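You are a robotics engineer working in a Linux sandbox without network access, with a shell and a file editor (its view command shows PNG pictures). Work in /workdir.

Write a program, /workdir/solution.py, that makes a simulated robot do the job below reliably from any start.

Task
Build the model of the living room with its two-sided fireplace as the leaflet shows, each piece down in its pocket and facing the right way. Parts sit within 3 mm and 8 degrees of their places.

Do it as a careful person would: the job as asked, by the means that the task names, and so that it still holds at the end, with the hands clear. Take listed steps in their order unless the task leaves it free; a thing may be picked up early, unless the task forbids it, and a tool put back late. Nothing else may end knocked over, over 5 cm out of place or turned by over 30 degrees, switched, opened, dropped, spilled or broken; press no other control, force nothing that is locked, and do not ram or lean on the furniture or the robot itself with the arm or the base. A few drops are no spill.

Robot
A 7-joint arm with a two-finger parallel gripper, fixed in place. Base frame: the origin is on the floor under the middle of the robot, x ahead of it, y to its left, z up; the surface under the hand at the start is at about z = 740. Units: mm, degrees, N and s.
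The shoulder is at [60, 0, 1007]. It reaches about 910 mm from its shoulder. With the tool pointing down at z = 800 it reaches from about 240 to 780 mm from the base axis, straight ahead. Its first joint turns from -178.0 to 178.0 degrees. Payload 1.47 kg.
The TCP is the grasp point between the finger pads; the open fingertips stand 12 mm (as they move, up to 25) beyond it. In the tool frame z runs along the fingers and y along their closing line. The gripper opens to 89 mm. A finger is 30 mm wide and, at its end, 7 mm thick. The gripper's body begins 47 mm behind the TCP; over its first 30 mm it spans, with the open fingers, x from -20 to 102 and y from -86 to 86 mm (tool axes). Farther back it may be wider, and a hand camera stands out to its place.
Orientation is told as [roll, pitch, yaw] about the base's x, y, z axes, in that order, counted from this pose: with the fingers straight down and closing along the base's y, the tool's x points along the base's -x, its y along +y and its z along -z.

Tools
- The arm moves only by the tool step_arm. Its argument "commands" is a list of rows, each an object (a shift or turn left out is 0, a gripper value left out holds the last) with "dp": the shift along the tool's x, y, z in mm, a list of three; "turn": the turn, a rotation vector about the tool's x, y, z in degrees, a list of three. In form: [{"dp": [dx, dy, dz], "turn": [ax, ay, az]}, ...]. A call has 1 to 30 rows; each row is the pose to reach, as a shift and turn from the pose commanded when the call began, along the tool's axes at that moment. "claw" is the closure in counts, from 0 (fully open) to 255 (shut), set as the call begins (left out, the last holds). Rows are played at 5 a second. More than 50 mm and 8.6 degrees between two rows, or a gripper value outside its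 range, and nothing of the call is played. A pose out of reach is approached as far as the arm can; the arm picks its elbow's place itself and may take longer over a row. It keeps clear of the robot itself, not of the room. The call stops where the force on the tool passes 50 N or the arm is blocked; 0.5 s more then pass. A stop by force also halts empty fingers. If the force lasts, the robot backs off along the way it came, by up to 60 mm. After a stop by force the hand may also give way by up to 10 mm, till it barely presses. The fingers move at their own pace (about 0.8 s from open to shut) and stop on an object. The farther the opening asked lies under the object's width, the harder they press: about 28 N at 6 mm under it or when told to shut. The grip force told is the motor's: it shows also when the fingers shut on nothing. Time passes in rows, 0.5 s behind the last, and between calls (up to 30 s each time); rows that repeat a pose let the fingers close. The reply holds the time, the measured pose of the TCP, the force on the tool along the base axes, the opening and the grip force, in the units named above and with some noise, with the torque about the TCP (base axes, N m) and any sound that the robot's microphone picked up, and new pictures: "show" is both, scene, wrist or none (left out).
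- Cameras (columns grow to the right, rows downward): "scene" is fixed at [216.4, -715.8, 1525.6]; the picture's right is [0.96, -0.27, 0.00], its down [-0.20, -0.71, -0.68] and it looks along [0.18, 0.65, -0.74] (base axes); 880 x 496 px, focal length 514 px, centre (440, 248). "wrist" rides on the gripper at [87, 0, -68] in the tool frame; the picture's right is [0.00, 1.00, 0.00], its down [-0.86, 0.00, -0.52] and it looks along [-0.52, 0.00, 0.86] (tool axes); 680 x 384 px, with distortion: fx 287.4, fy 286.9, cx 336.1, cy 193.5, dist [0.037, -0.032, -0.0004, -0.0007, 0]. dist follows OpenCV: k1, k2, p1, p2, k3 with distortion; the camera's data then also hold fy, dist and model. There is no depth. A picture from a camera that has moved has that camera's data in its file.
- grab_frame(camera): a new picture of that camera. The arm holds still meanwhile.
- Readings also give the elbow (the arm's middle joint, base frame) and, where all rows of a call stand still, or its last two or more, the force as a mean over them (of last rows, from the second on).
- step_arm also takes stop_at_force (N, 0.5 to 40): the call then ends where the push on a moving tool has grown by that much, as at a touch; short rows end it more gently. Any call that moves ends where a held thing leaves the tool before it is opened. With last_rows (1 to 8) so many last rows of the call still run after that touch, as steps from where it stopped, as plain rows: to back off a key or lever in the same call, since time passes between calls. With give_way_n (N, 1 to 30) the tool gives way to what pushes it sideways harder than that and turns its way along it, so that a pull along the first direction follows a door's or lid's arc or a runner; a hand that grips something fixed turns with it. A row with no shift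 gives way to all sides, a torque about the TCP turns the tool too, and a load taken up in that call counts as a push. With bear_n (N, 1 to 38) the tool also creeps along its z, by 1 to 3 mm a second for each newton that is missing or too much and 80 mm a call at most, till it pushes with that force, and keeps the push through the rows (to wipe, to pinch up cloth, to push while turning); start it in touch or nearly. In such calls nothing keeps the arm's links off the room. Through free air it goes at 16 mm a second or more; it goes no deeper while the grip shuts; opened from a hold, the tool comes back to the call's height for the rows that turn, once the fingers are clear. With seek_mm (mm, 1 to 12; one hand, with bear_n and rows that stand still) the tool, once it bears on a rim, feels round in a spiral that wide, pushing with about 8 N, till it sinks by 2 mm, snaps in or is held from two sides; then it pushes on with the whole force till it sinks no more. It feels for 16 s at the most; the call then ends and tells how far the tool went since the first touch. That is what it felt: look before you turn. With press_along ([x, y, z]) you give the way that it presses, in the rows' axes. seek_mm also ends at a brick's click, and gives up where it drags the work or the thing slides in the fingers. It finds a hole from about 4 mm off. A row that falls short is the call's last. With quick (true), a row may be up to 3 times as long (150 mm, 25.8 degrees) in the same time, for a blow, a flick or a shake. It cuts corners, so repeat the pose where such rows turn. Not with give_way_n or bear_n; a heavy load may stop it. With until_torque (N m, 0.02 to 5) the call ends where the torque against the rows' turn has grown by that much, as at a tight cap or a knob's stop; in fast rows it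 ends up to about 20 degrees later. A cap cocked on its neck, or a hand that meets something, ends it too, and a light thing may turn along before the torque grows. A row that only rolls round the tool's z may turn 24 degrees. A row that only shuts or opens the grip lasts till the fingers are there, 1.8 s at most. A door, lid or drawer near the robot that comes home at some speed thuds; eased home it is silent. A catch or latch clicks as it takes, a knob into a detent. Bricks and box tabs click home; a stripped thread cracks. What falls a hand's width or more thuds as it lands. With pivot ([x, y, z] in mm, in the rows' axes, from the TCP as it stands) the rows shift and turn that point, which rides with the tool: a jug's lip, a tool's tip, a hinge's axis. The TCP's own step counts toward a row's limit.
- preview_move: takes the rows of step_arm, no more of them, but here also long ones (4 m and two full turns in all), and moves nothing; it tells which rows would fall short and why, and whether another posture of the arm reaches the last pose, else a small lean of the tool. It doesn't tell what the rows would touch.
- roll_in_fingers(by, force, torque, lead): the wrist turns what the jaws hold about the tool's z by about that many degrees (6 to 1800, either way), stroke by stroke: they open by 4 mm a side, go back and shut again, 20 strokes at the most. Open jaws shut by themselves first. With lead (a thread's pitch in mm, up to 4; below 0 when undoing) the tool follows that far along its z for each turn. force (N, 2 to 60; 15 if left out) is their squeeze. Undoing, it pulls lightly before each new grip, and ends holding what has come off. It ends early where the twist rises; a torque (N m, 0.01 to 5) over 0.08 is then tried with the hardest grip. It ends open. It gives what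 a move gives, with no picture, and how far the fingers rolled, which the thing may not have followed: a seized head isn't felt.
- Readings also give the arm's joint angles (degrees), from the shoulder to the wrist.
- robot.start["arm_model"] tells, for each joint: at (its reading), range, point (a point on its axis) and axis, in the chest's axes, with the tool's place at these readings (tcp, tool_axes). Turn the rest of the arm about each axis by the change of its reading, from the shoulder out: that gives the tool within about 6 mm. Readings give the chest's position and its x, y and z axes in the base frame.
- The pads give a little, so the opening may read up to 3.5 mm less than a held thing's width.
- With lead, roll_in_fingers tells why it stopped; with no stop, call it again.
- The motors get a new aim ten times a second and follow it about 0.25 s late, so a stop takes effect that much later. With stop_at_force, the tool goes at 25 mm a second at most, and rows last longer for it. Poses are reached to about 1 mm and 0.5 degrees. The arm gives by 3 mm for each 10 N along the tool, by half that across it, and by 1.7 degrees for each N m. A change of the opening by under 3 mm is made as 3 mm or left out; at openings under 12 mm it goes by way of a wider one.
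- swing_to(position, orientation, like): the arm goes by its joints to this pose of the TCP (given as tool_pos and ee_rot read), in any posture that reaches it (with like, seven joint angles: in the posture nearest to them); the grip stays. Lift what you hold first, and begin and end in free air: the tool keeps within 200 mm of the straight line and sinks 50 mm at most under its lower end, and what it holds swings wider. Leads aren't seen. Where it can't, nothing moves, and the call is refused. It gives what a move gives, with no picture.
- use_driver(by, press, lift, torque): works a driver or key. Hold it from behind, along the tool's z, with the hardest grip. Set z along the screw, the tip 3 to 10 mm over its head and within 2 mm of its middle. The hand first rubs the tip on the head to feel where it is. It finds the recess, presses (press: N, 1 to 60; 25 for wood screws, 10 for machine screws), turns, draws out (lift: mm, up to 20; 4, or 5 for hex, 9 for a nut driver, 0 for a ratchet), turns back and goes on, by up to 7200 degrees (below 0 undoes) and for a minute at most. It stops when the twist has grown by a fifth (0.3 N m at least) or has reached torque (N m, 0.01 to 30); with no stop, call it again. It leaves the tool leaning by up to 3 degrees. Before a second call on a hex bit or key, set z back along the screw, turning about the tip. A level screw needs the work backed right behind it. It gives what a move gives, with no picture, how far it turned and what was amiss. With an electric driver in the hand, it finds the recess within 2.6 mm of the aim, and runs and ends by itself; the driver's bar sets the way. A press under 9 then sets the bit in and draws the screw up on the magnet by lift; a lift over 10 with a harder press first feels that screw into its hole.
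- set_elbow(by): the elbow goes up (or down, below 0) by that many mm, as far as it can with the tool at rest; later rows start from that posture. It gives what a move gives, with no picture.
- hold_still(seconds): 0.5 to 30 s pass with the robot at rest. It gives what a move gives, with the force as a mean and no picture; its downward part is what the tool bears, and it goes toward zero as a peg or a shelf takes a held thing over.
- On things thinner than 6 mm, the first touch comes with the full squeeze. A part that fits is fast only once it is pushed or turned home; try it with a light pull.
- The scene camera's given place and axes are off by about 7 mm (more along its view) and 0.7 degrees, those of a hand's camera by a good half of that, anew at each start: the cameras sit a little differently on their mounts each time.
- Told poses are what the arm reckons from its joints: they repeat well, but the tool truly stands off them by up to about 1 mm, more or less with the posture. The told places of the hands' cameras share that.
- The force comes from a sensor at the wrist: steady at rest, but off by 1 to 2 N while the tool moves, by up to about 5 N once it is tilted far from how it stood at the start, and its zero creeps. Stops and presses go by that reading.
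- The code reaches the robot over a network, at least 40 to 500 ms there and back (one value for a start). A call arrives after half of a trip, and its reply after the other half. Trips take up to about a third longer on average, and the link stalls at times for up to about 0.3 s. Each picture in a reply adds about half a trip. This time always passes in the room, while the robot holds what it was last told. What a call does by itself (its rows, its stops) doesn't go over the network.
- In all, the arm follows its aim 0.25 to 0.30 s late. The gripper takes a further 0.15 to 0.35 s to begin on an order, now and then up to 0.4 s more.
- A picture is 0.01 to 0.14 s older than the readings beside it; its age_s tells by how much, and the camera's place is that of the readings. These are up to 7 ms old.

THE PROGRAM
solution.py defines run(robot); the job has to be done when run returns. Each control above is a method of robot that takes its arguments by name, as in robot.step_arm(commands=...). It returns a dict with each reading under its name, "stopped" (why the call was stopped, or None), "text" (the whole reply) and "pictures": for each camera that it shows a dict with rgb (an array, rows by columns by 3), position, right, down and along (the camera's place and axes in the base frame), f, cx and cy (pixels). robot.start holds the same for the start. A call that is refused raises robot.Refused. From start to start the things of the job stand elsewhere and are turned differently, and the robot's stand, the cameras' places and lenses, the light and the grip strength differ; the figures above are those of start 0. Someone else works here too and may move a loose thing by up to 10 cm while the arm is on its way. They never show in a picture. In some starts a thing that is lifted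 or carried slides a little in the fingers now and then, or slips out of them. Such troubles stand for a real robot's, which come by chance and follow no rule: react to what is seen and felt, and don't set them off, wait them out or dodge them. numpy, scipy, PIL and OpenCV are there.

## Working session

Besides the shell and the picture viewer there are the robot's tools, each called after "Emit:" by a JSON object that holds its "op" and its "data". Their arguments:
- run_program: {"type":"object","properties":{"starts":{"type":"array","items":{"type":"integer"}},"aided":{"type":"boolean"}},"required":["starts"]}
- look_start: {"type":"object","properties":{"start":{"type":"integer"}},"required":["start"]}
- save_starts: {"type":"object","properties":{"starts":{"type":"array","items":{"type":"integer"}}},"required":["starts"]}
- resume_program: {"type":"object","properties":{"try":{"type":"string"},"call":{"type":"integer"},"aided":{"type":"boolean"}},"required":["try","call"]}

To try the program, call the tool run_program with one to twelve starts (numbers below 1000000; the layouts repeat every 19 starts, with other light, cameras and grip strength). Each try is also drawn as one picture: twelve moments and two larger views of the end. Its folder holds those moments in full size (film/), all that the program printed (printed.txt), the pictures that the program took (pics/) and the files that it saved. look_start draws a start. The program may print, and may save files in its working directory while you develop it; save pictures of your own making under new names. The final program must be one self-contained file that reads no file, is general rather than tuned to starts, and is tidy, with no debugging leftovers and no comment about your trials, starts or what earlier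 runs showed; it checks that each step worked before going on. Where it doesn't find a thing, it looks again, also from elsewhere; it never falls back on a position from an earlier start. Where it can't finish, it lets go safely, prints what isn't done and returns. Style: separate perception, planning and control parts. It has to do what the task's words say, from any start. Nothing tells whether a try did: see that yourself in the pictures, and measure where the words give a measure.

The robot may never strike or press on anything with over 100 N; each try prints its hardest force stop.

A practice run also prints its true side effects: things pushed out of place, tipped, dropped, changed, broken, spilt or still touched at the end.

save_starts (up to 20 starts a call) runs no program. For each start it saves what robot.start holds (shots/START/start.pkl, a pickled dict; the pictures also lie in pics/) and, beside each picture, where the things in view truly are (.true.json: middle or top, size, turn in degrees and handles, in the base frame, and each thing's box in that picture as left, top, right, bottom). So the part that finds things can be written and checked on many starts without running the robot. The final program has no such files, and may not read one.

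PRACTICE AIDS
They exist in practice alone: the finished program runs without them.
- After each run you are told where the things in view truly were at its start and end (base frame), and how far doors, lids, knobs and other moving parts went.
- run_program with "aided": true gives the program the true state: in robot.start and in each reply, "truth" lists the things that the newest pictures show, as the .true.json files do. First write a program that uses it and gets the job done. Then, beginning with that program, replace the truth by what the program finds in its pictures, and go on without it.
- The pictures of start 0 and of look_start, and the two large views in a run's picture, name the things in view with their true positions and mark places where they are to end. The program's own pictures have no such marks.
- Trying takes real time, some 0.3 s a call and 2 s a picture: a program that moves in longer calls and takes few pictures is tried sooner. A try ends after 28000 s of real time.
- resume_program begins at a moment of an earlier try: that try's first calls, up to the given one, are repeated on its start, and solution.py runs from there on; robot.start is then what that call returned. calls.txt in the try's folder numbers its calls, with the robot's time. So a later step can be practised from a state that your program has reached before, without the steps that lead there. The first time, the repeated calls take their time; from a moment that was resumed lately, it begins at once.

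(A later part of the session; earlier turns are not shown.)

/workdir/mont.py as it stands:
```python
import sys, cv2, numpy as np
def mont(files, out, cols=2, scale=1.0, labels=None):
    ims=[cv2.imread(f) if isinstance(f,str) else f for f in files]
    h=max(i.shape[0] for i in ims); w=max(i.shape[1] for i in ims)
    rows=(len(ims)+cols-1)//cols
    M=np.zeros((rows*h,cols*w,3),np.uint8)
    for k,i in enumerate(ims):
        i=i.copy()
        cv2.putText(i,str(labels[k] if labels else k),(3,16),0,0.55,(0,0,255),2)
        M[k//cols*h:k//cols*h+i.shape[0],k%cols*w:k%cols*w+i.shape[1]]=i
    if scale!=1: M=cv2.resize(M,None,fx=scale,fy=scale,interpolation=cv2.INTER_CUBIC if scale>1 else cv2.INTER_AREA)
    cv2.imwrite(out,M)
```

View /workdir/v/a.png

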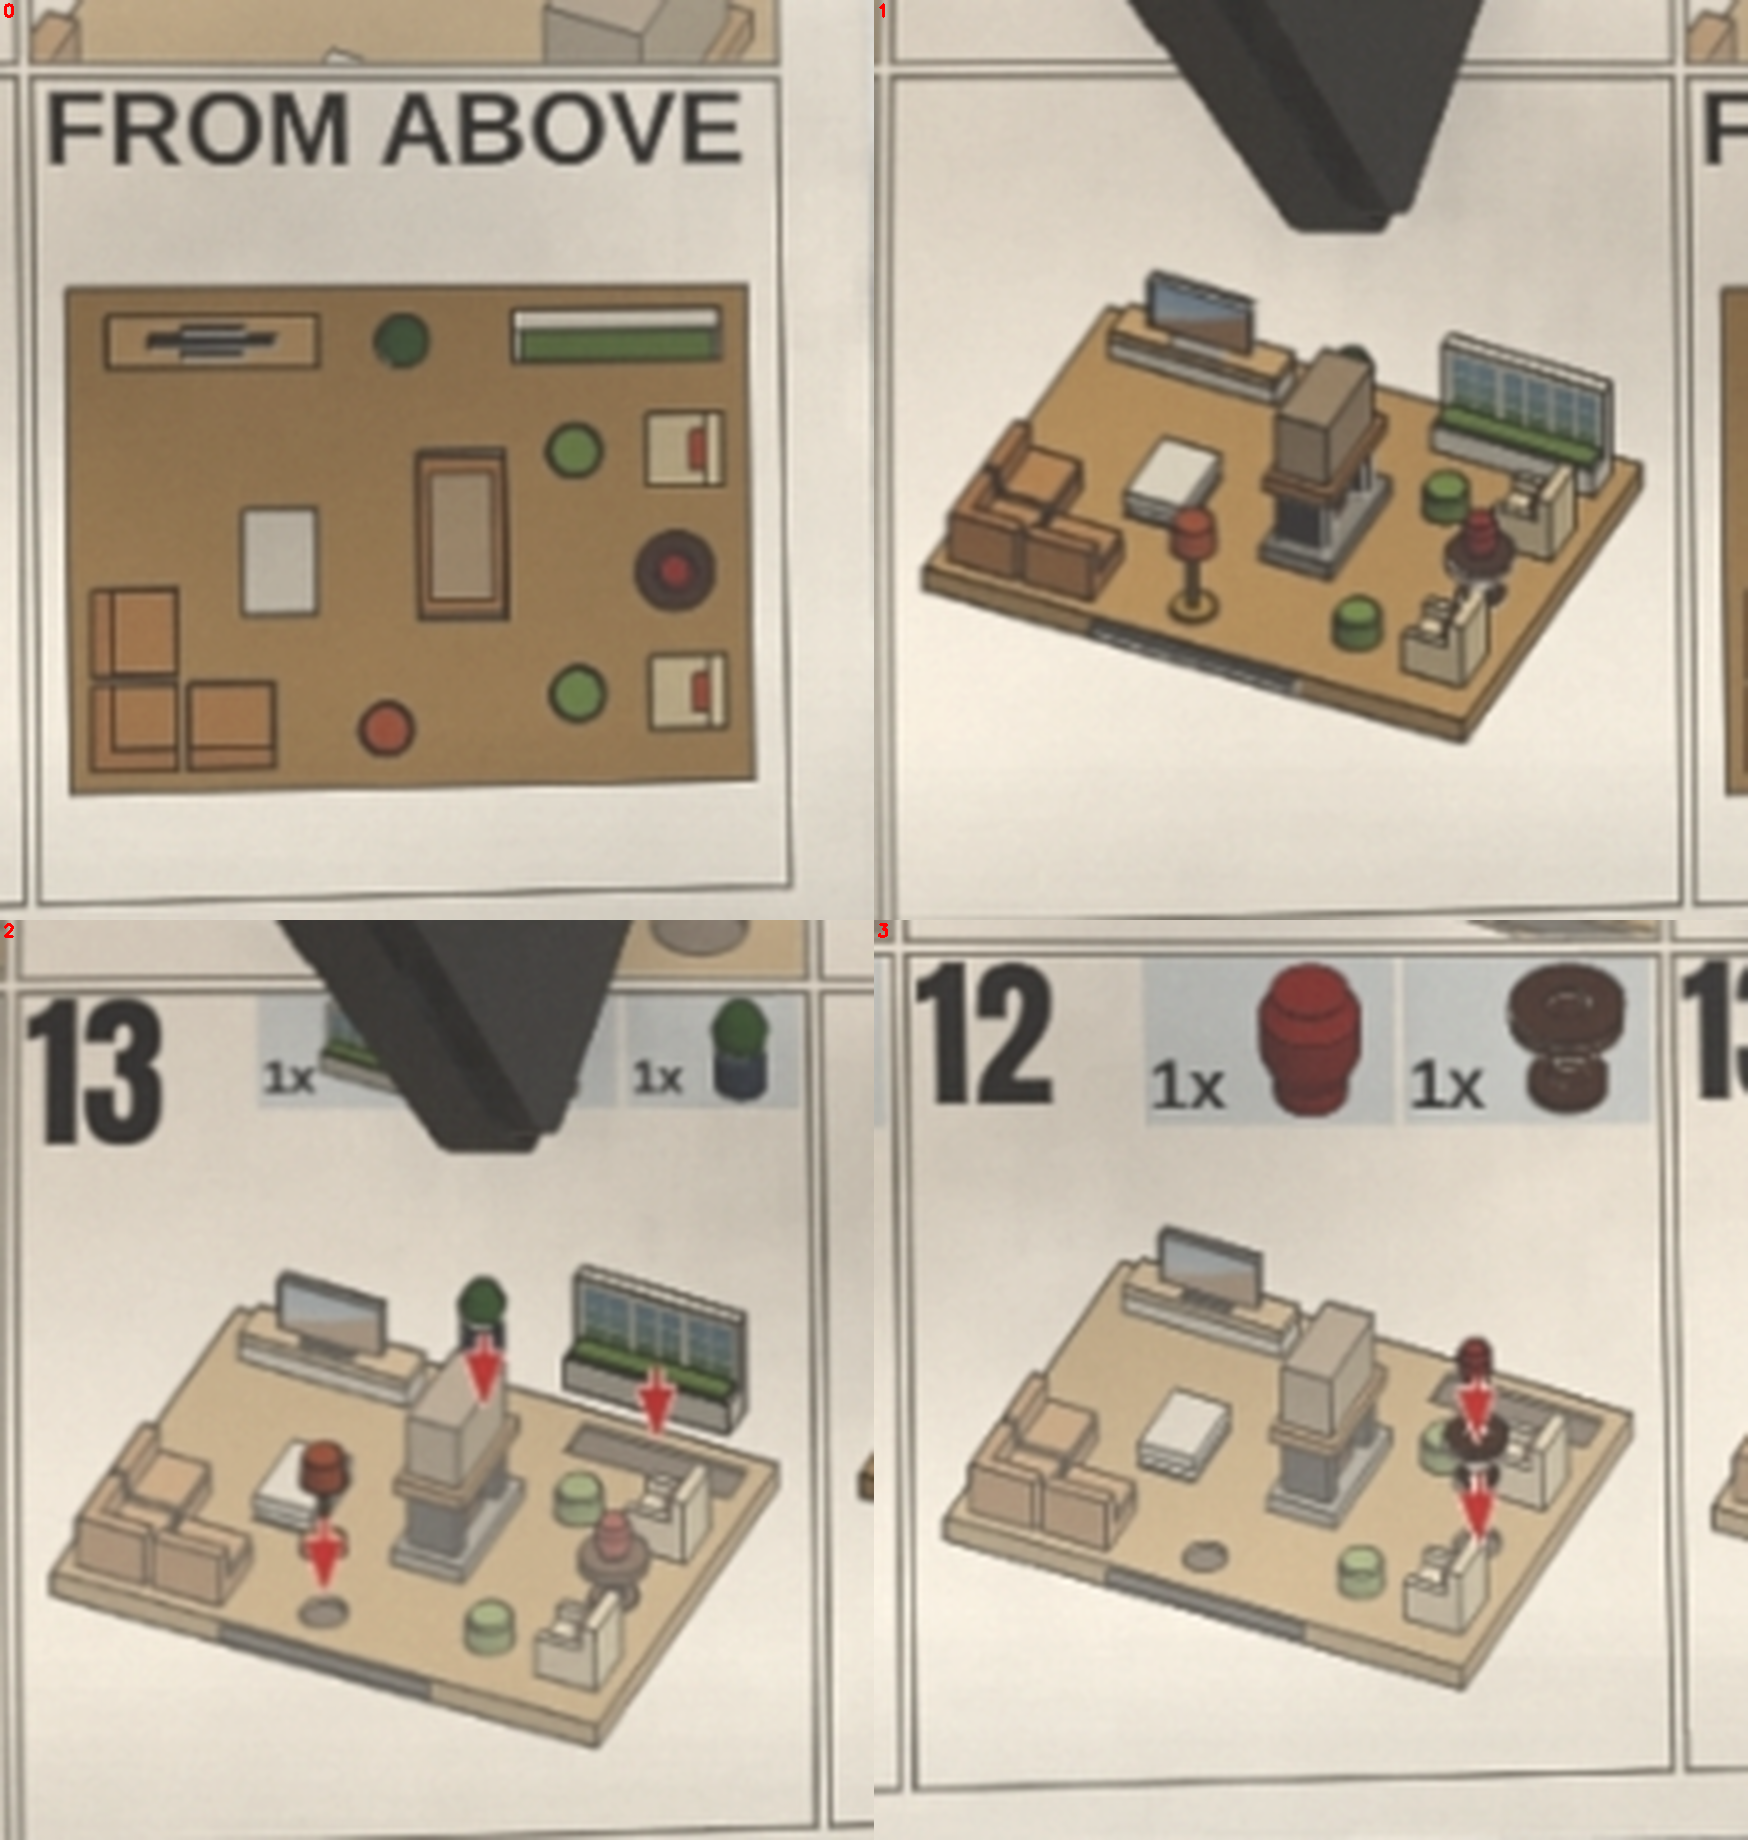

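View /workdir/v/b.png

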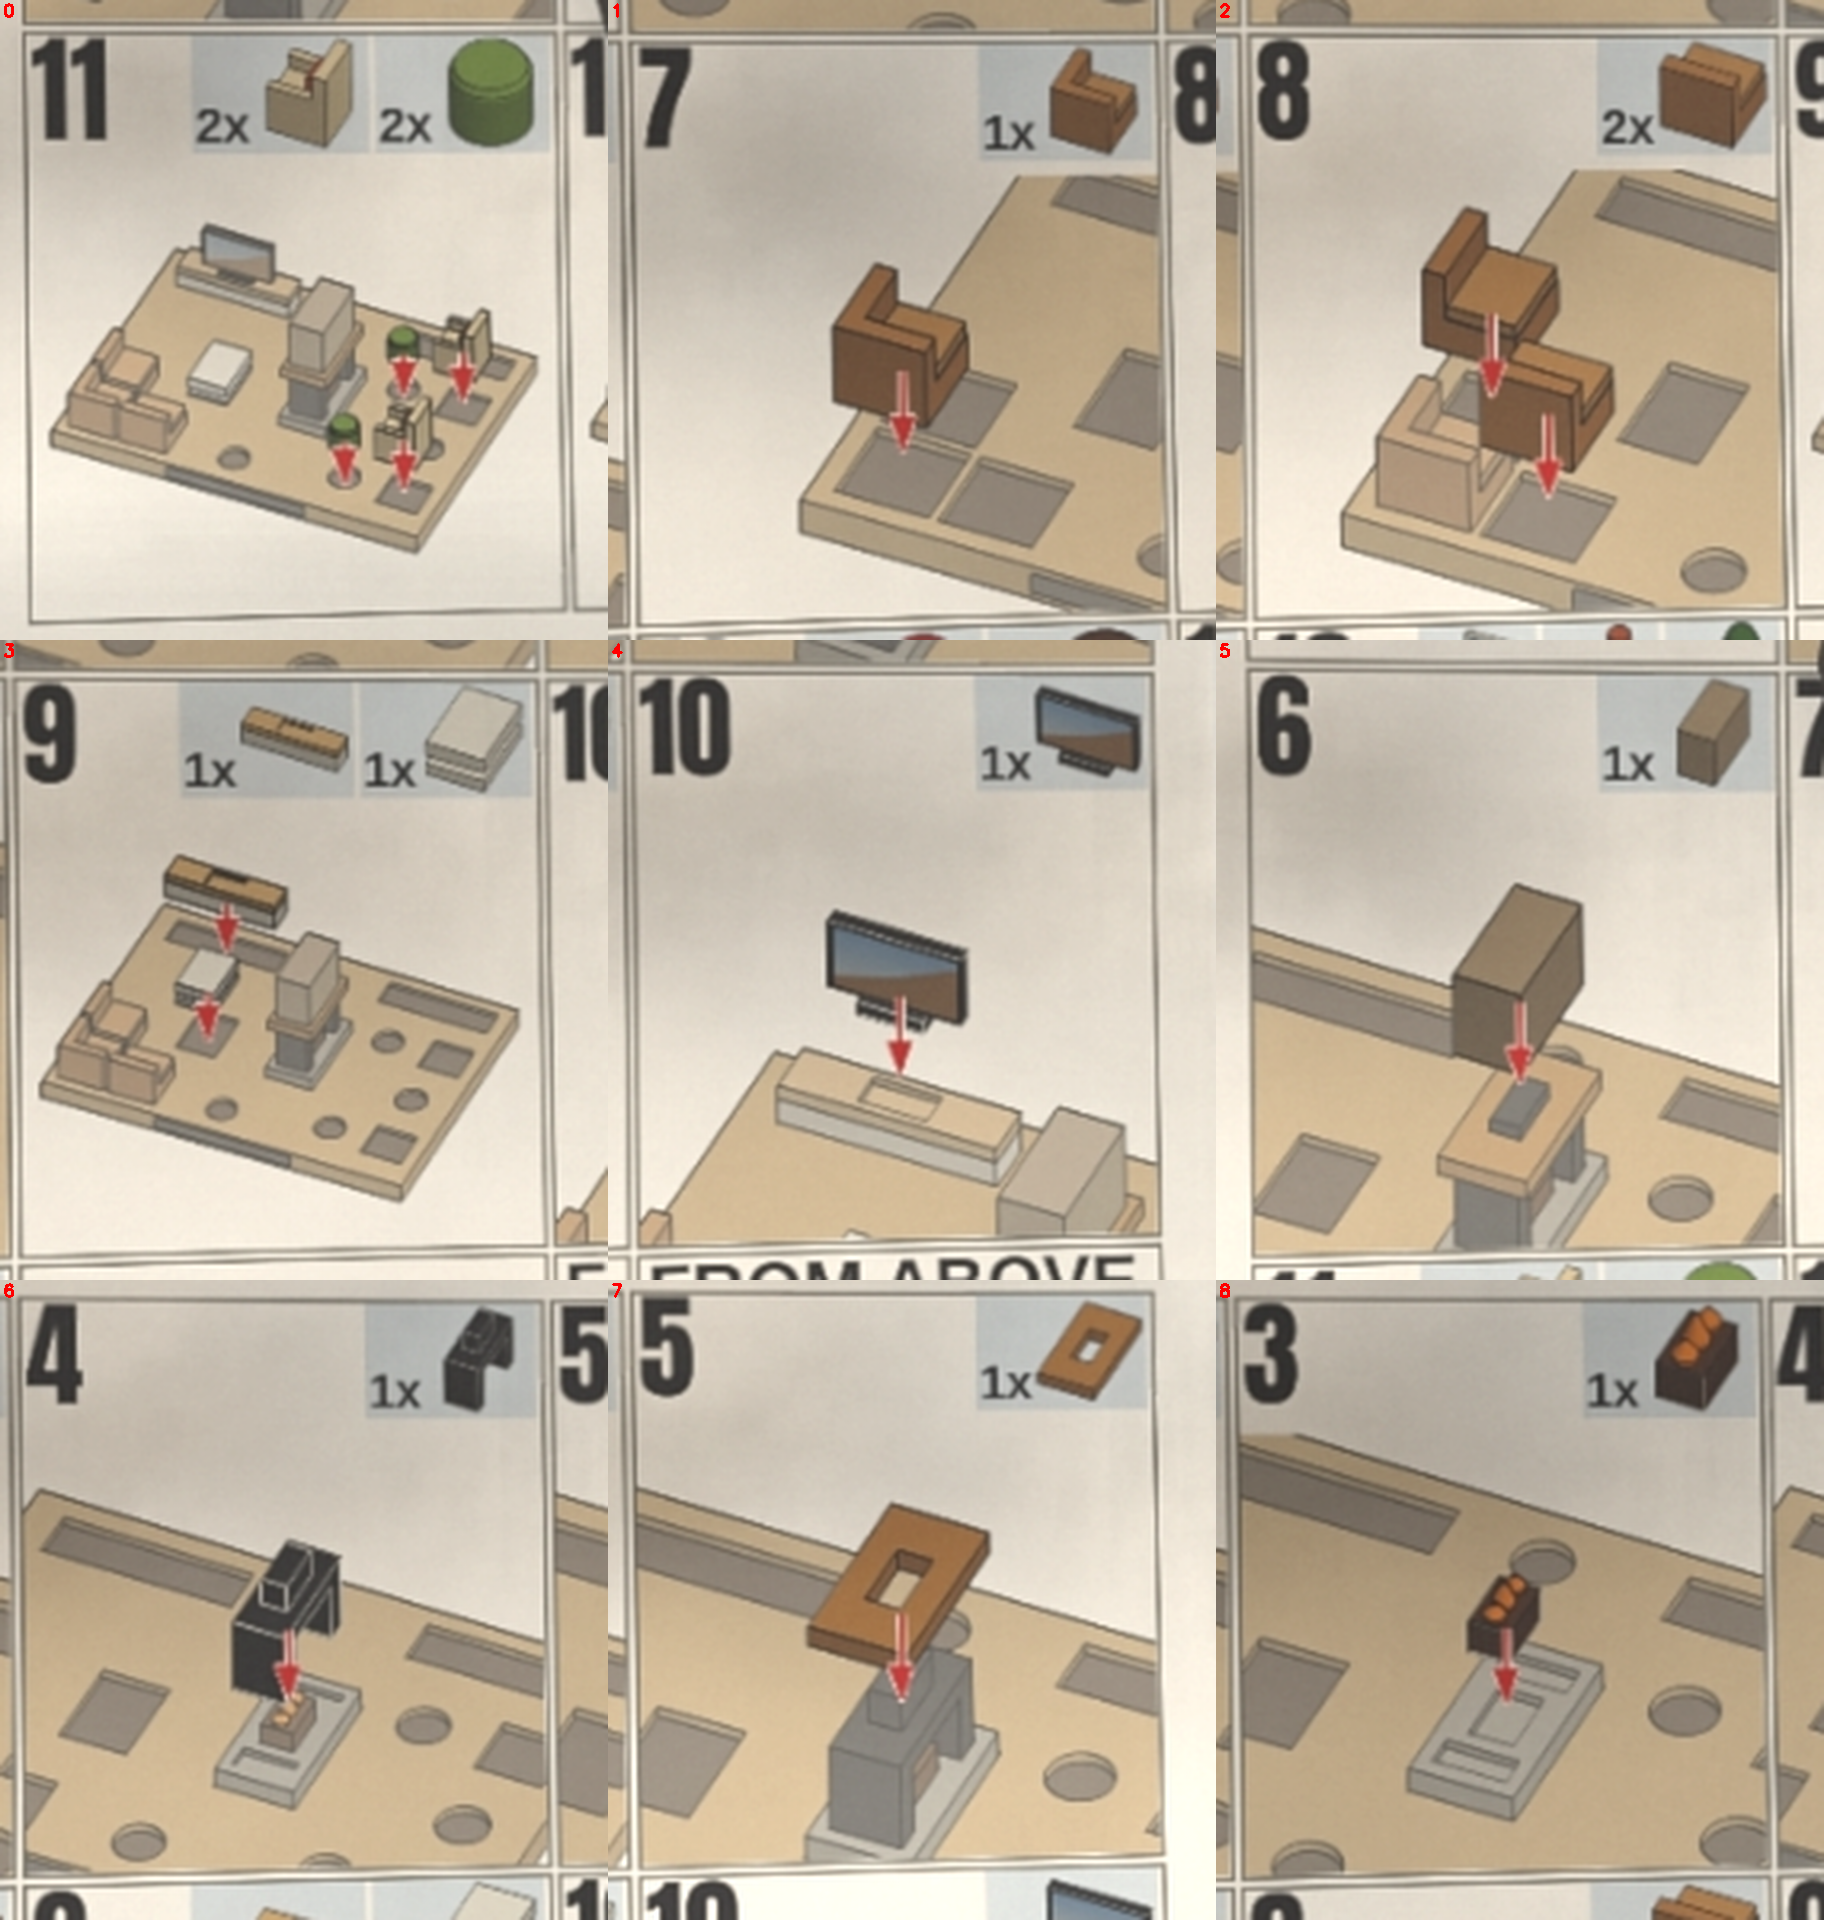

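```bash
cd /workdir; cat runs/003_start0/calls.txt | cut -c1-200 | head; python3 -c "
import pickle
L=pickle.load(open('runs/003_start0/log.pkl','rb'))
seen=set()
for l in L:
    print(len(l.get('truth',[])),[t['name'][6:] for t in l.get('truth',[])])
    for t in l.get('truth',[]):
        if t['name'] not in seen: seen.add(t['name']);print('    ',t)
print(L[-1].keys())
"
```

```text
1 2.4 s step_arm
2 5.3 s step_arm
3 7.3 s step_arm
4 9.6 s step_arm
5 11.7 s step_arm
6 13.9 s step_arm
7 17.4 s step_arm
8 19.6 s step_arm
9 21.9 s step_arm
10 23.9 s step_arm
16 ['hearth', 'log fire', 'firebox', 'mantel', 'chimney', 'sofa corner', 'sofa seat', 'sofa seat', 'coffee table', 'media unit', 'television', 'ottoman', 'ottoman', 'armchair', 'armchair', 'pedestal table']
     {'name': 'model hearth', 'centre': [452.0, 311.0, 753.0], 'size': [44.0, 84.0, 16.0], 'yaw': 2.0, 'tilt': 0, 'foot_top_z': [745.0, 761.0]}
     {'name': 'model log fire', 'centre': [369.0, 361.0, 760.0], 'size': [18.0, 28.0, 30.0], 'yaw': -86.0, 'tilt': 0, 'foot_top_z': [745.0, 775.0]}
     {'name': 'model firebox', 'centre': [500.0, -229.0, 776.0], 'size': [30.0, 68.0, 63.0], 'yaw': -2.0, 'tilt': 0, 'foot_top_z': [745.0, 808.0]}
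     {'name': 'model mantel', 'centre': [420.0, -233.0, 750.0], 'size': [42.0, 78.0, 10.0], 'yaw': 2.0, 'tilt': 0, 'foot_top_z': [745.0, 755.0]}
     {'name': 'model chimney', 'centre': [578.0, -357.0, 768.0], 'size': [32.0, 64.0, 46.0], 'yaw': 4.0, 'tilt': 0, 'foot_top_z': [745.0, 791.0]}
     {'name': 'model sofa corner', 'centre': [291.0, 436.0, 766.0], 'size': [42.0, 42.0, 42.0], 'yaw': -87.0, 'tilt': 0, 'foot_top_z': [745.0, 787.0]}
     {'name': 'model sofa seat', 'centre': [289.0, 361.0, 766.0], 'size': [42.0, 42.0, 42.0], 'yaw': -93.0, 'tilt': 0, 'foot_top_z': [745.0, 787.0]}
     {'name': 'model coffee table', 'centre': [423.0, 443.0, 757.0], 'size': [36.0, 52.0, 24.0], 'yaw': -174.0, 'tilt': 0, 'foot_top_z': [745.0, 769.0]}
     {'name': 'model media unit', 'centre': [511.0, 392.0, 758.0], 'size': [104.0, 26.0, 26.0], 'yaw': -97.0, 'tilt': 0, 'foot_top_z': [745.0, 771.0]}
     {'name': 'model television', 'centre': [475.0, -365.0, 767.0], 'size': [64.0, 16.0, 45.0], 'yaw': 125.0, 'tilt': 0, 'foot_top_z': [745.0, 790.0]}
     {'name': 'model ottoman', 'centre': [292.0, 286.0, 758.0], 'size': [27.0, 27.0, 26.0], 'yaw': -90.0, 'tilt': 0, 'foot_top_z': [745.0, 770.0]}
     {'name': 'model armchair', 'centre': [369.0, 436.0, 771.0], 'size': [36.0, 38.0, 52.0], 'yaw': -85.0, 'tilt': 0, 'foot_top_z': [745.0, 797.0]}
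     {'name': 'model pedestal table', 'centre': [405.0, -429.0, 760.0], 'size': [40.0, 40.0, 40.0], 'yaw': -32.0, 'tilt': 0, 'foot_top_z': [740.0, 780.0]}
16 ['hearth', 'log fire', 'firebox', 'mantel', 'chimney', 'sofa corner', 'sofa seat', 'sofa seat', 'coffee table', 'media unit', 'television', 'ottoman', 'ottoman', 'armchair', 'armchair', 'pedestal table']
16 ['hearth', 'log fire', 'firebox', 'mantel', 'chimney', 'sofa corner', 'sofa seat', 'sofa seat', 'coffee table', 'media unit', 'television', 'ottoman', 'ottoman', 'armchair', 'armchair', 'pedestal table']
16 ['hearth', 'log fire', 'firebox', 'mantel', 'chimney', 'sofa corner', 'sofa seat', 'sofa seat', 'coffee table', 'media unit', 'television', 'ottoman', 'ottoman', 'armchair', 'armchair', 'pedestal table']
16 ['hearth', 'log fire', 'firebox', 'mantel', 'chimney', 'sofa corner', 'sofa seat', 'sofa seat', 'coffee table', 'media unit', 'television', 'ottoman', 'ottoman', 'armchair', 'armchair', 'pedestal table']
16 ['hearth', 'log fire', 'firebox', 'mantel', 'chimney', 'sofa corner', 'sofa seat', 'sofa seat', 'coffee table', 'media unit', 'television', 'ottoman', 'ottoman', 'armchair', 'armchair', 'pedestal table']
16 ['hearth', 'log fire', 'firebox', 'mantel', 'chimney', 'sofa corner', 'sofa seat', 'sofa seat', 'coffee table', 'media unit', 'television', 'ottoman', 'ottoman', 'armchair', 'armchair', 'pedestal table']
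16 ['hearth', 'log fire', 'firebox', 'mantel', 'chimney', 'sofa corner', 'sofa seat', 'sofa seat', 'coffee table', 'media unit', 'television', 'ottoman', 'ottoman', 'armchair', 'armchair', 'pedestal table']
16 ['hearth', 'log fire', 'firebox', 'mantel', 'chimney', 'sofa corner', 'sofa seat', 'sofa seat', 'coffee table', 'media unit', 'television', 'ottoman', 'ottoman', 'armchair', 'armchair', 'pedestal table']
16 ['hearth', 'log fire', 'firebox', 'mantel', 'chimney', 'sofa corner', 'sofa seat', 'sofa seat', 'coffee table', 'media unit', 'television', 'ottoman', 'ottoman', 'armchair', 'armchair', 'pedestal table']
16 ['hearth', 'log fire', 'firebox', 'mantel', 'chimney', 'sofa corner', 'sofa seat', 'sofa seat', 'coffee table', 'media unit', 'television', 'ottoman', 'ottoman', 'armchair', 'armchair', 'pedestal table']
16 ['hearth', 'log fire', 'firebox', 'mantel', 'chimney', 'sofa corner', 'sofa seat', 'sofa seat', 'coffee table', 'media unit', 'television', 'ottoman', 'ottoman', 'armchair', 'armchair', 'pedestal table']
16 ['hearth', 'log fire', 'firebox', 'mantel', 'chimney', 'sofa corner', 'sofa seat', 'sofa seat', 'coffee table', 'media unit', 'television', 'ottoman', 'ottoman', 'armchair', 'armchair', 'pedestal table']
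16 ['hearth', 'log fire', 'firebox', 'mantel', 'chimney', 'sofa corner', 'sofa seat', 'sofa seat', 'coffee table', 'media unit', 'television', 'ottoman', 'ottoman', 'armchair', 'armchair', 'pedestal table']
16 ['hearth', 'log fire', 'firebox', 'mantel', 'chimney', 'sofa corner', 'sofa seat', 'sofa seat', 'coffee table', 'media unit', 'television', 'ottoman', 'ottoman', 'armchair', 'armchair', 'pedestal table']
16 ['hearth', 'log fire', 'firebox', 'mantel', 'chimney', 'sofa corner', 'sofa seat', 'sofa seat', 'coffee table', 'media unit', 'television', 'ottoman', 'ottoman', 'armchair', 'armchair', 'pedestal table']
16 ['hearth', 'log fire', 'firebox', 'mantel', 'chimney', 'sofa corner', 'sofa seat', 'sofa seat', 'coffee table', 'media unit', 'television', 'ottoman', 'ottoman', 'armchair', 'armchair', 'pedestal table']
dict_keys(['stopped', 'text', 'time_s', 'tool_pos', 'ee_rot', 'force', 'ft_torque', 'gripper_width', 'grip_force', 'joint angles', 'elbow', "joints allow a turn about the tool's z of", 'chest position', 'chest axes', 'truth', 'pictures'])
```

View /workdir/runs/003_start0/film.png

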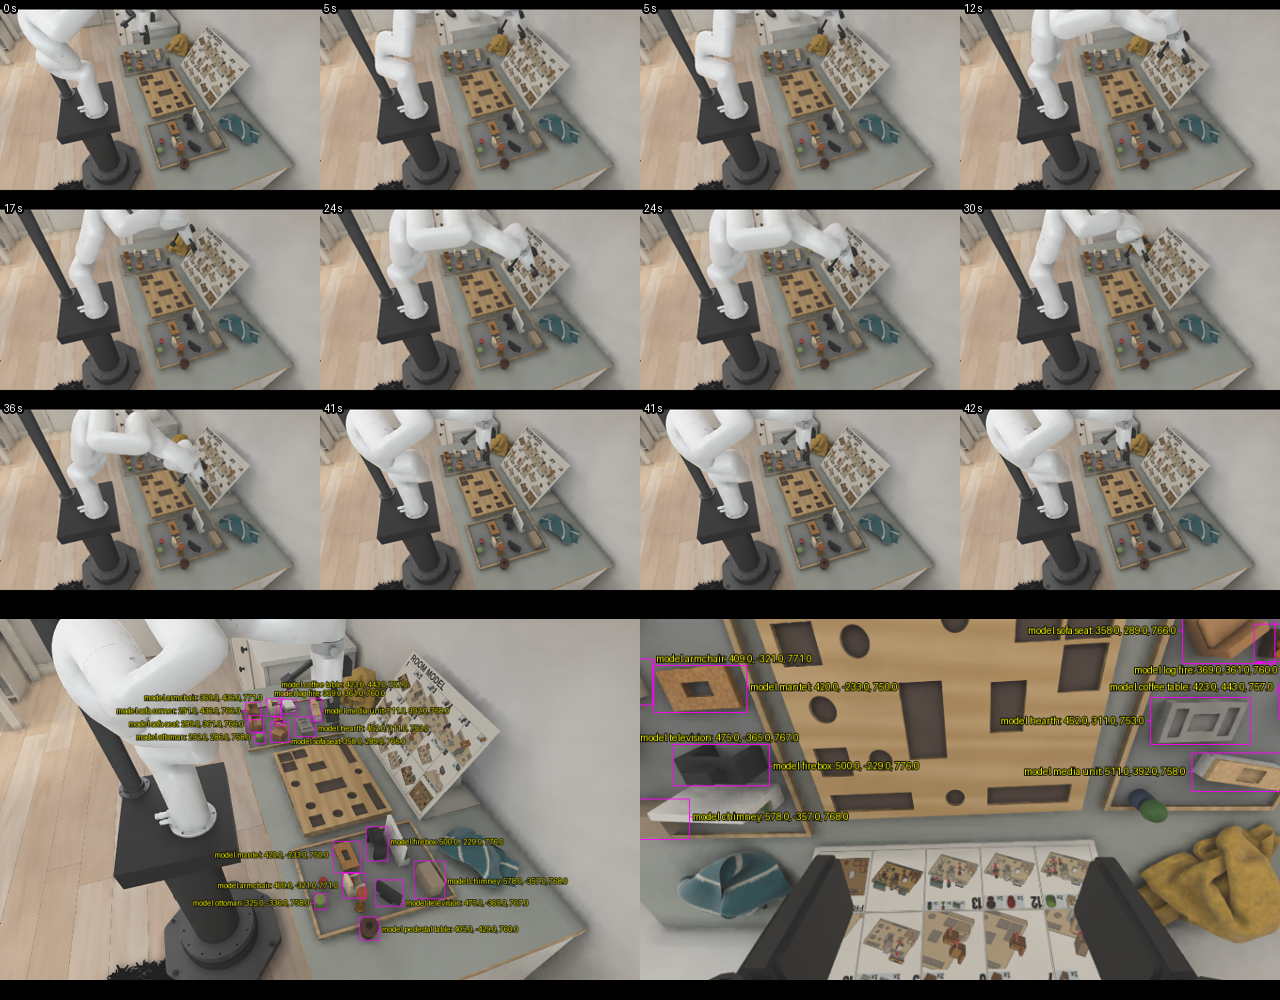

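```bash
cd /workdir; cat > base0.py <<'E'
import numpy as np, pickle, time
from scipy.spatial.transform import Rotation as Rot
R0=np.diag([-1.,1,-1])
def Rof(rpy): return Rot.from_euler('xyz',rpy,degrees=True).as_matrix()@R0
def rpy_of(R): return Rot.from_matrix(R@R0).as_euler('xyz',degrees=True)
class Kin:
    def __init__(s,st):
        m=st['arm_model'];s.at=np.array(m['at']);s.rng=np.array(m['range']);c=np.array(st['chest position'])
        s.pt=np.array(m['point'])+c;s.ax=np.array(m['axis']);s.ax/=np.linalg.norm(s.ax,axis=1)[:,None]
        s.p=np.array(m['tcp'])+c;s.R=Rof(st['ee_rot'])
    def fk(s,q):
        Rs=Rot.from_rotvec(s.ax*np.radians(q-s.at)[:,None]).as_matrix()
        R=np.eye(3);t=np.zeros(3);P=[];A=[]
        for i in range(7):
            P.append(R@s.pt[i]+t);A.append(R@s.ax[i]);t=t+R@(s.pt[i]-Rs[i]@s.pt[i]);R=R@Rs[i]
        return R@s.p+t,R@s.R,np.array(P),np.array(A)
    def ik(s,p,R):
        az=np.degrees(np.arctan2(p[1],p[0]-60));best=None
        for j7 in (-100,100):
            q=np.array([az,10,0,90,0,70,j7],float)
            for it in range(80):
                a,B,P,A=s.fk(q);e=np.r_[(p-a)/300,Rot.from_matrix(R@B.T).as_rotvec()]
                J=np.r_[np.cross(A,a-P).T/300,A.T]
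                Ji=J.T@np.linalg.inv(J@J.T+1e-4*np.eye(6))
                g=np.zeros(7);g[2]=-np.radians(q[2])*.3*(it<60)
                d=np.degrees(Ji@e+g-Ji@J@g);d*=min(1,20/abs(d).max());q=np.clip(q+d,s.rng[:,0]+5,s.rng[:,1]-5)
            c=np.linalg.norm(e)*1e5+abs(q[6])
            if best is None or c<best[0]: best=(c,q,np.linalg.norm(e)*300)
        return best[1],best[2]
class A:
    def __init__(s,r): s.r=r; s.last=r.start; s.log=[]; s.k=Kin(r.start)
    def move(s,p,R,**k):
        p0=np.array(s.last['tool_pos']);Ra=Rof(s.last['ee_rot'])
        dp=Ra.T@(np.array(p)-p0);rv=Rot.from_matrix(Ra.T@R).as_rotvec(degrees=True)
        n=int(max(np.linalg.norm(dp)/35,np.linalg.norm(rv)/8))+1
        rows=[{'dp':list(dp*(i+1)/n),'turn':list(rv*(i+1)/n)} for i in range(n)]
        rows+=rows[-1:]*2
        s.last=s.r.step_arm(commands=rows,**k)
        s.rep(p,R,'step')
        return s.last
    def rep(s,p,R,w):
        print(w,np.round(p,1),np.round(rpy_of(R),1),'->',np.round(s.last['tool_pos']-p,1),s.last['ee_rot'],s.last['stopped'],s.last['time_s'],s.last['joint angles'],'fk',np.round(s.k.fk(np.array(s.last['joint angles']))[0]-s.last['tool_pos'],1))
    def swing(s,p,R):
        q,e=s.k.ik(p,R)
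        if e>1: print('no ik',p,e); return False
        try: s.last=s.r.swing_to(position=list(p),orientation=list(rpy_of(R)),like=list(q))
        except s.r.Refused as x: print('refused',x);return False
        print('   q',np.round(q));s.rep(p,R,'swing');return True
    def pose_for(s,target,dist,yaw,tilt):
        R=Rof([0,tilt,yaw]);c=np.array(target)-dist*(R@np.array([-.517,0,.856]))
        return c-R@np.array([87,0,-68.]),R
    def shot(s,cam='wrist'):
        s.last=s.r.grab_frame(camera=cam);s.log.append(s.last)
E
cat base0.py > solution.py; cat >> solution.py <<'E'
def run(robot):
    a=A(robot)
    def view(t,d,yaw,tilt):
        p,R=a.pose_for(t,d,yaw,tilt)
        hi=p.copy();hi[2]=max(p[2],960)
        cur=np.array(a.last['tool_pos'])
        if cur[2]<955: a.move(np.r_[cur[:2],960],Rof(a.last['ee_rot']))
        if not a.swing(hi,R): return
        a.move(p,R,show='wrist');a.log.append(a.last)
    for yaw in (20,70,120,180,-120,-70,-20):
        view([450,40,755],330,yaw,15)
    for t in ([380,140,755],[380,-60,755],[520,-60,755],[520,140,755]):
        for yaw in (90,-90): view(t,210,yaw,20)
    for t in ([320,320,760],[330,420,760],[450,420,760],[490,310,760],[380,-260,760],[390,-380,760],[520,-240,770],[510,-360,760]):
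        for yaw in (30,110,-160,-70): view(t,215,yaw,0)
    print(a.last['text'])
    pickle.dump(a.log,open('log.pkl','wb'))
E
```

```text
(no output)
```

Emit:
{"op": "run_program", "data": {"starts": [0]}}

```text
start 0: the program ran to its end; ended at 361 s after 130 calls; force stops 0; side effects: none; picture: runs/004_start0/film.png
truly, at the start (base frame, mm): model hearth middle [452.0, 311.0, 753.0], turned 2.0 degrees; model log fire middle [369.0, 361.0, 760.0], turned -86.0 degrees; model firebox middle [500.0, -229.0, 776.0], turned -2.0 degrees; model mantel middle [420.0, -233.0, 750.0], turned 2.0 degrees; model chimney middle [578.0, -357.0, 768.0], turned 4.0 degrees; model sofa corner middle [291.0, 436.0, 766.0], turned -87.0 degrees; model sofa seat middle [289.0, 361.0, 766.0], turned -93.0 degrees; model sofa seat middle [358.0, 289.0, 766.0], turned 134.0 degrees; model coffee table middle [423.0, 443.0, 757.0], turned -174.0 degrees; model media unit middle [511.0, 392.0, 758.0], turned -97.0 degrees; model television middle [475.0, -365.0, 767.0], turned 125.0 degrees; model ottoman middle [292.0, 286.0, 758.0], turned -90.0 degrees; model ottoman middle [325.0, -336.0, 758.0], turned -115.0 degrees; model armchair middle [369.0, 436.0, 771.0], turned -85.0 degrees; model armchair middle [409.0, -321.0, 771.0], turned -83.0 degrees; model pedestal table middle [405.0, -429.0, 760.0], turned -32.0 degrees
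truly, at the end (base frame, mm): model hearth middle [452.0, 311.0, 753.0], turned 2.0 degrees; model log fire middle [369.0, 361.0, 760.0], turned -86.0 degrees; model firebox middle [500.0, -229.0, 776.0], turned -2.0 degrees; model mantel middle [420.0, -233.0, 750.0], turned 2.0 degrees; model chimney middle [578.0, -357.0, 768.0], turned 4.0 degrees; model sofa corner middle [291.0, 436.0, 766.0], turned -87.0 degrees; model sofa seat middle [289.0, 361.0, 766.0], turned -93.0 degrees; model sofa seat middle [358.0, 289.0, 766.0], turned 134.0 degrees; model coffee table middle [423.0, 443.0, 757.0], turned -174.0 degrees; model television middle [475.0, -365.0, 767.0], turned 125.0 degrees; model ottoman middle [292.0, 286.0, 758.0], turned -90.0 degrees; model ottoman middle [325.0, -336.0, 758.0], turned -115.0 degrees; model armchair middle [369.0, 436.0, 771.0], turned -85.0 degrees; model armchair middle [409.0, -321.0, 771.0], turned -83.0 degrees; model pedestal table middle [405.0, -429.0, 760.0], turned -32.0 degrees; model vase middle [344.0, -295.0, 759.0], turned -89.0 degrees
3 -0.7  0. ] [0.1, -0.3, -70.0] None 330.4 [-32.3, 6.3, 6.9, 110.7, -1.0, 62.8, -135.0] fk [ 0.2 -0.3  0.1]
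   q [-41.  19.  -0.  93.  -0.  67. 109.]
swing [ 489.1 -372.1  960. ] [ 0.  0. 30.] -> [ 0.1 -0.  -0.3] [0.0, -0.1, 30.0] None 336.4 [-39.2, 19.2, -2.1, 93.4, 0.8, 67.4, 108.6] fk [-0.3 -0.3  0.2]
step [ 489.1 -372.1  876. ] [ 0.  0. 30.] -> [-0.1  0.3  0.1] [0.0, -0.1, 30.1] None 338.4 [-38.6, 23.8, -2.7, 100.9, 1.4, 55.3, 108.1] fk [ 0.3 -0.4  0.1]
step [ 489.  -371.8  960. ] [ 0.  -0.1 30.1] -> [-0.4  0.1  0.5] [0.0, -0.1, 30.1] None 340.6 [-37.9, 19.0, -3.6, 93.5, 1.3, 67.4, 108.1] fk [ 0.2 -0.3  0.8]
   q [-40.  25.  -0.  85.   0.  70.  30.]
swing [ 518.3 -382.7  960. ] [  0.   0. 110.] -> [-0.4  0.2 -0.4] [0.1, 0.0, 109.9] None 343.5 [-38.9, 25.3, -1.2, 84.5, 0.5, 70.3, 29.9] fk [0.3 0.  0.1]
step [ 518.3 -382.7  876. ] [  0.   0. 110.] -> [ 0.2 -0.2  0.1] [0.1, -0.1, 110.0] None 345.4 [-38.6, 29.4, -1.6, 92.2, 0.9, 58.5, 29.6] fk [-0.1 -0.5  0.3]
step [ 518.5 -382.9  960. ] [ 1.0e-01 -1.0e-01  1.1e+02] -> [-0.4 -0.3  0.4] [0.1, -0.1, 110.0] None 347.7 [-38.2, 25.4, -2.2, 84.2, 0.9, 70.5, 29.6] fk [-0.1 -0.4  0.3]
   q [-37.  24.   0.  87.   0.  69. -57.]
swing [ 532.7 -351.7  960. ] [   0.    0. -160.] -> [ 0.1 -0.1 -0.1] [0.2, 0.0, -160.0] None 350.7 [-36.8, 23.5, 0.3, 87.2, -0.3, 69.2, -56.5] fk [ 0.2  0.3 -0.2]
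step [ 532.7 -351.7  876. ] [   0.    0. -160.] -> [0.2 0.3 0.5] [0.0, -0.1, -160.1] None 352.8 [-36.7, 27.7, 0.1, 94.8, -0.2, 57.6, -56.4] fk [-0.5 -0.2  0.1]
step [ 532.9 -351.4  960. ] [ 0.000e+00 -1.000e-01 -1.601e+02] -> [-0.1  0.   0.1] [0.1, -0.1, -160.1] None 355.1 [-36.5, 23.6, -0.1, 86.9, -0.1, 69.5, -56.5] fk [ 0.3 -0.3  0.4]
   q [ -37.   17.    0.   97.   -0.   66. -147.]
swing [ 501.7 -337.3  960. ] [  0.   0. -70.] -> [-0.4 -0.4  0.1] [0.0, 0.0, -70.1] None 358.1 [-40.2, 16.8, 3.2, 96.7, -1.0, 66.6, -146.6] fk [0.1 0.1 0.2]
step [ 501.7 -337.3  876. ] [  0.   0. -70.] -> [-0.   0.6 -0.3] [-0.1, 0.0, -70.1] None 360.1 [-37.5, 21.6, 0.2, 104.2, -0.1, 54.2, -147.2] fk [ 0.4 -0.3  0.3]
time_s: 360.1
tool_pos: [501.7, -336.7, 875.7]
ee_rot: [-0.1, 0.0, -70.1]
force: [0.2, -0.4, 0.1]
mean force: [0.32, -0.52, -0.24]
ft_torque: [0.08, 0.0, 0.02]
gripper_width: 88.8
grip_force: 0.1
joint angles: [-37.5, 21.6, 0.2, 104.2, -0.1, 54.2, -147.2]
elbow: [184.0, -95.0, 1260.0]
joints allow a turn about the tool's z of: [360.0, -30.0]
chest position: [0.0, -0.1, 1007.2]
chest axes: [[1.0, 0.0, 0.0], [0.0, 1.0, 0.0], [0.0, 0.0, 1.0]]
```

```bash
cd /workdir; grep -c . runs/004_start0/printed.txt; grep -E "no ik|refused" runs/004_start0/printed.txt; python3 -c "
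from mont import *
import pickle
L=pickle.load(open('runs/004_start0/log.pkl','rb'));print(len(L))
ims=[l['pictures']['wrist']['rgb'][:,:,::-1] for l in L]
mont(ims[:15],'v/a.png',3,0.8)
mont(ims[15:31:2]+ims[16:17],'v/b.png',3,0.9,labels=list(range(15,31,2))+[16])
mont(ims[31::2]+ims[32:33],'v/c.png',3,0.9,labels=list(range(31,47,2))+[32])
"
```

```text
190
no ik [469.08115637 297.9225     960.        ] 17.832329591608833
46
```

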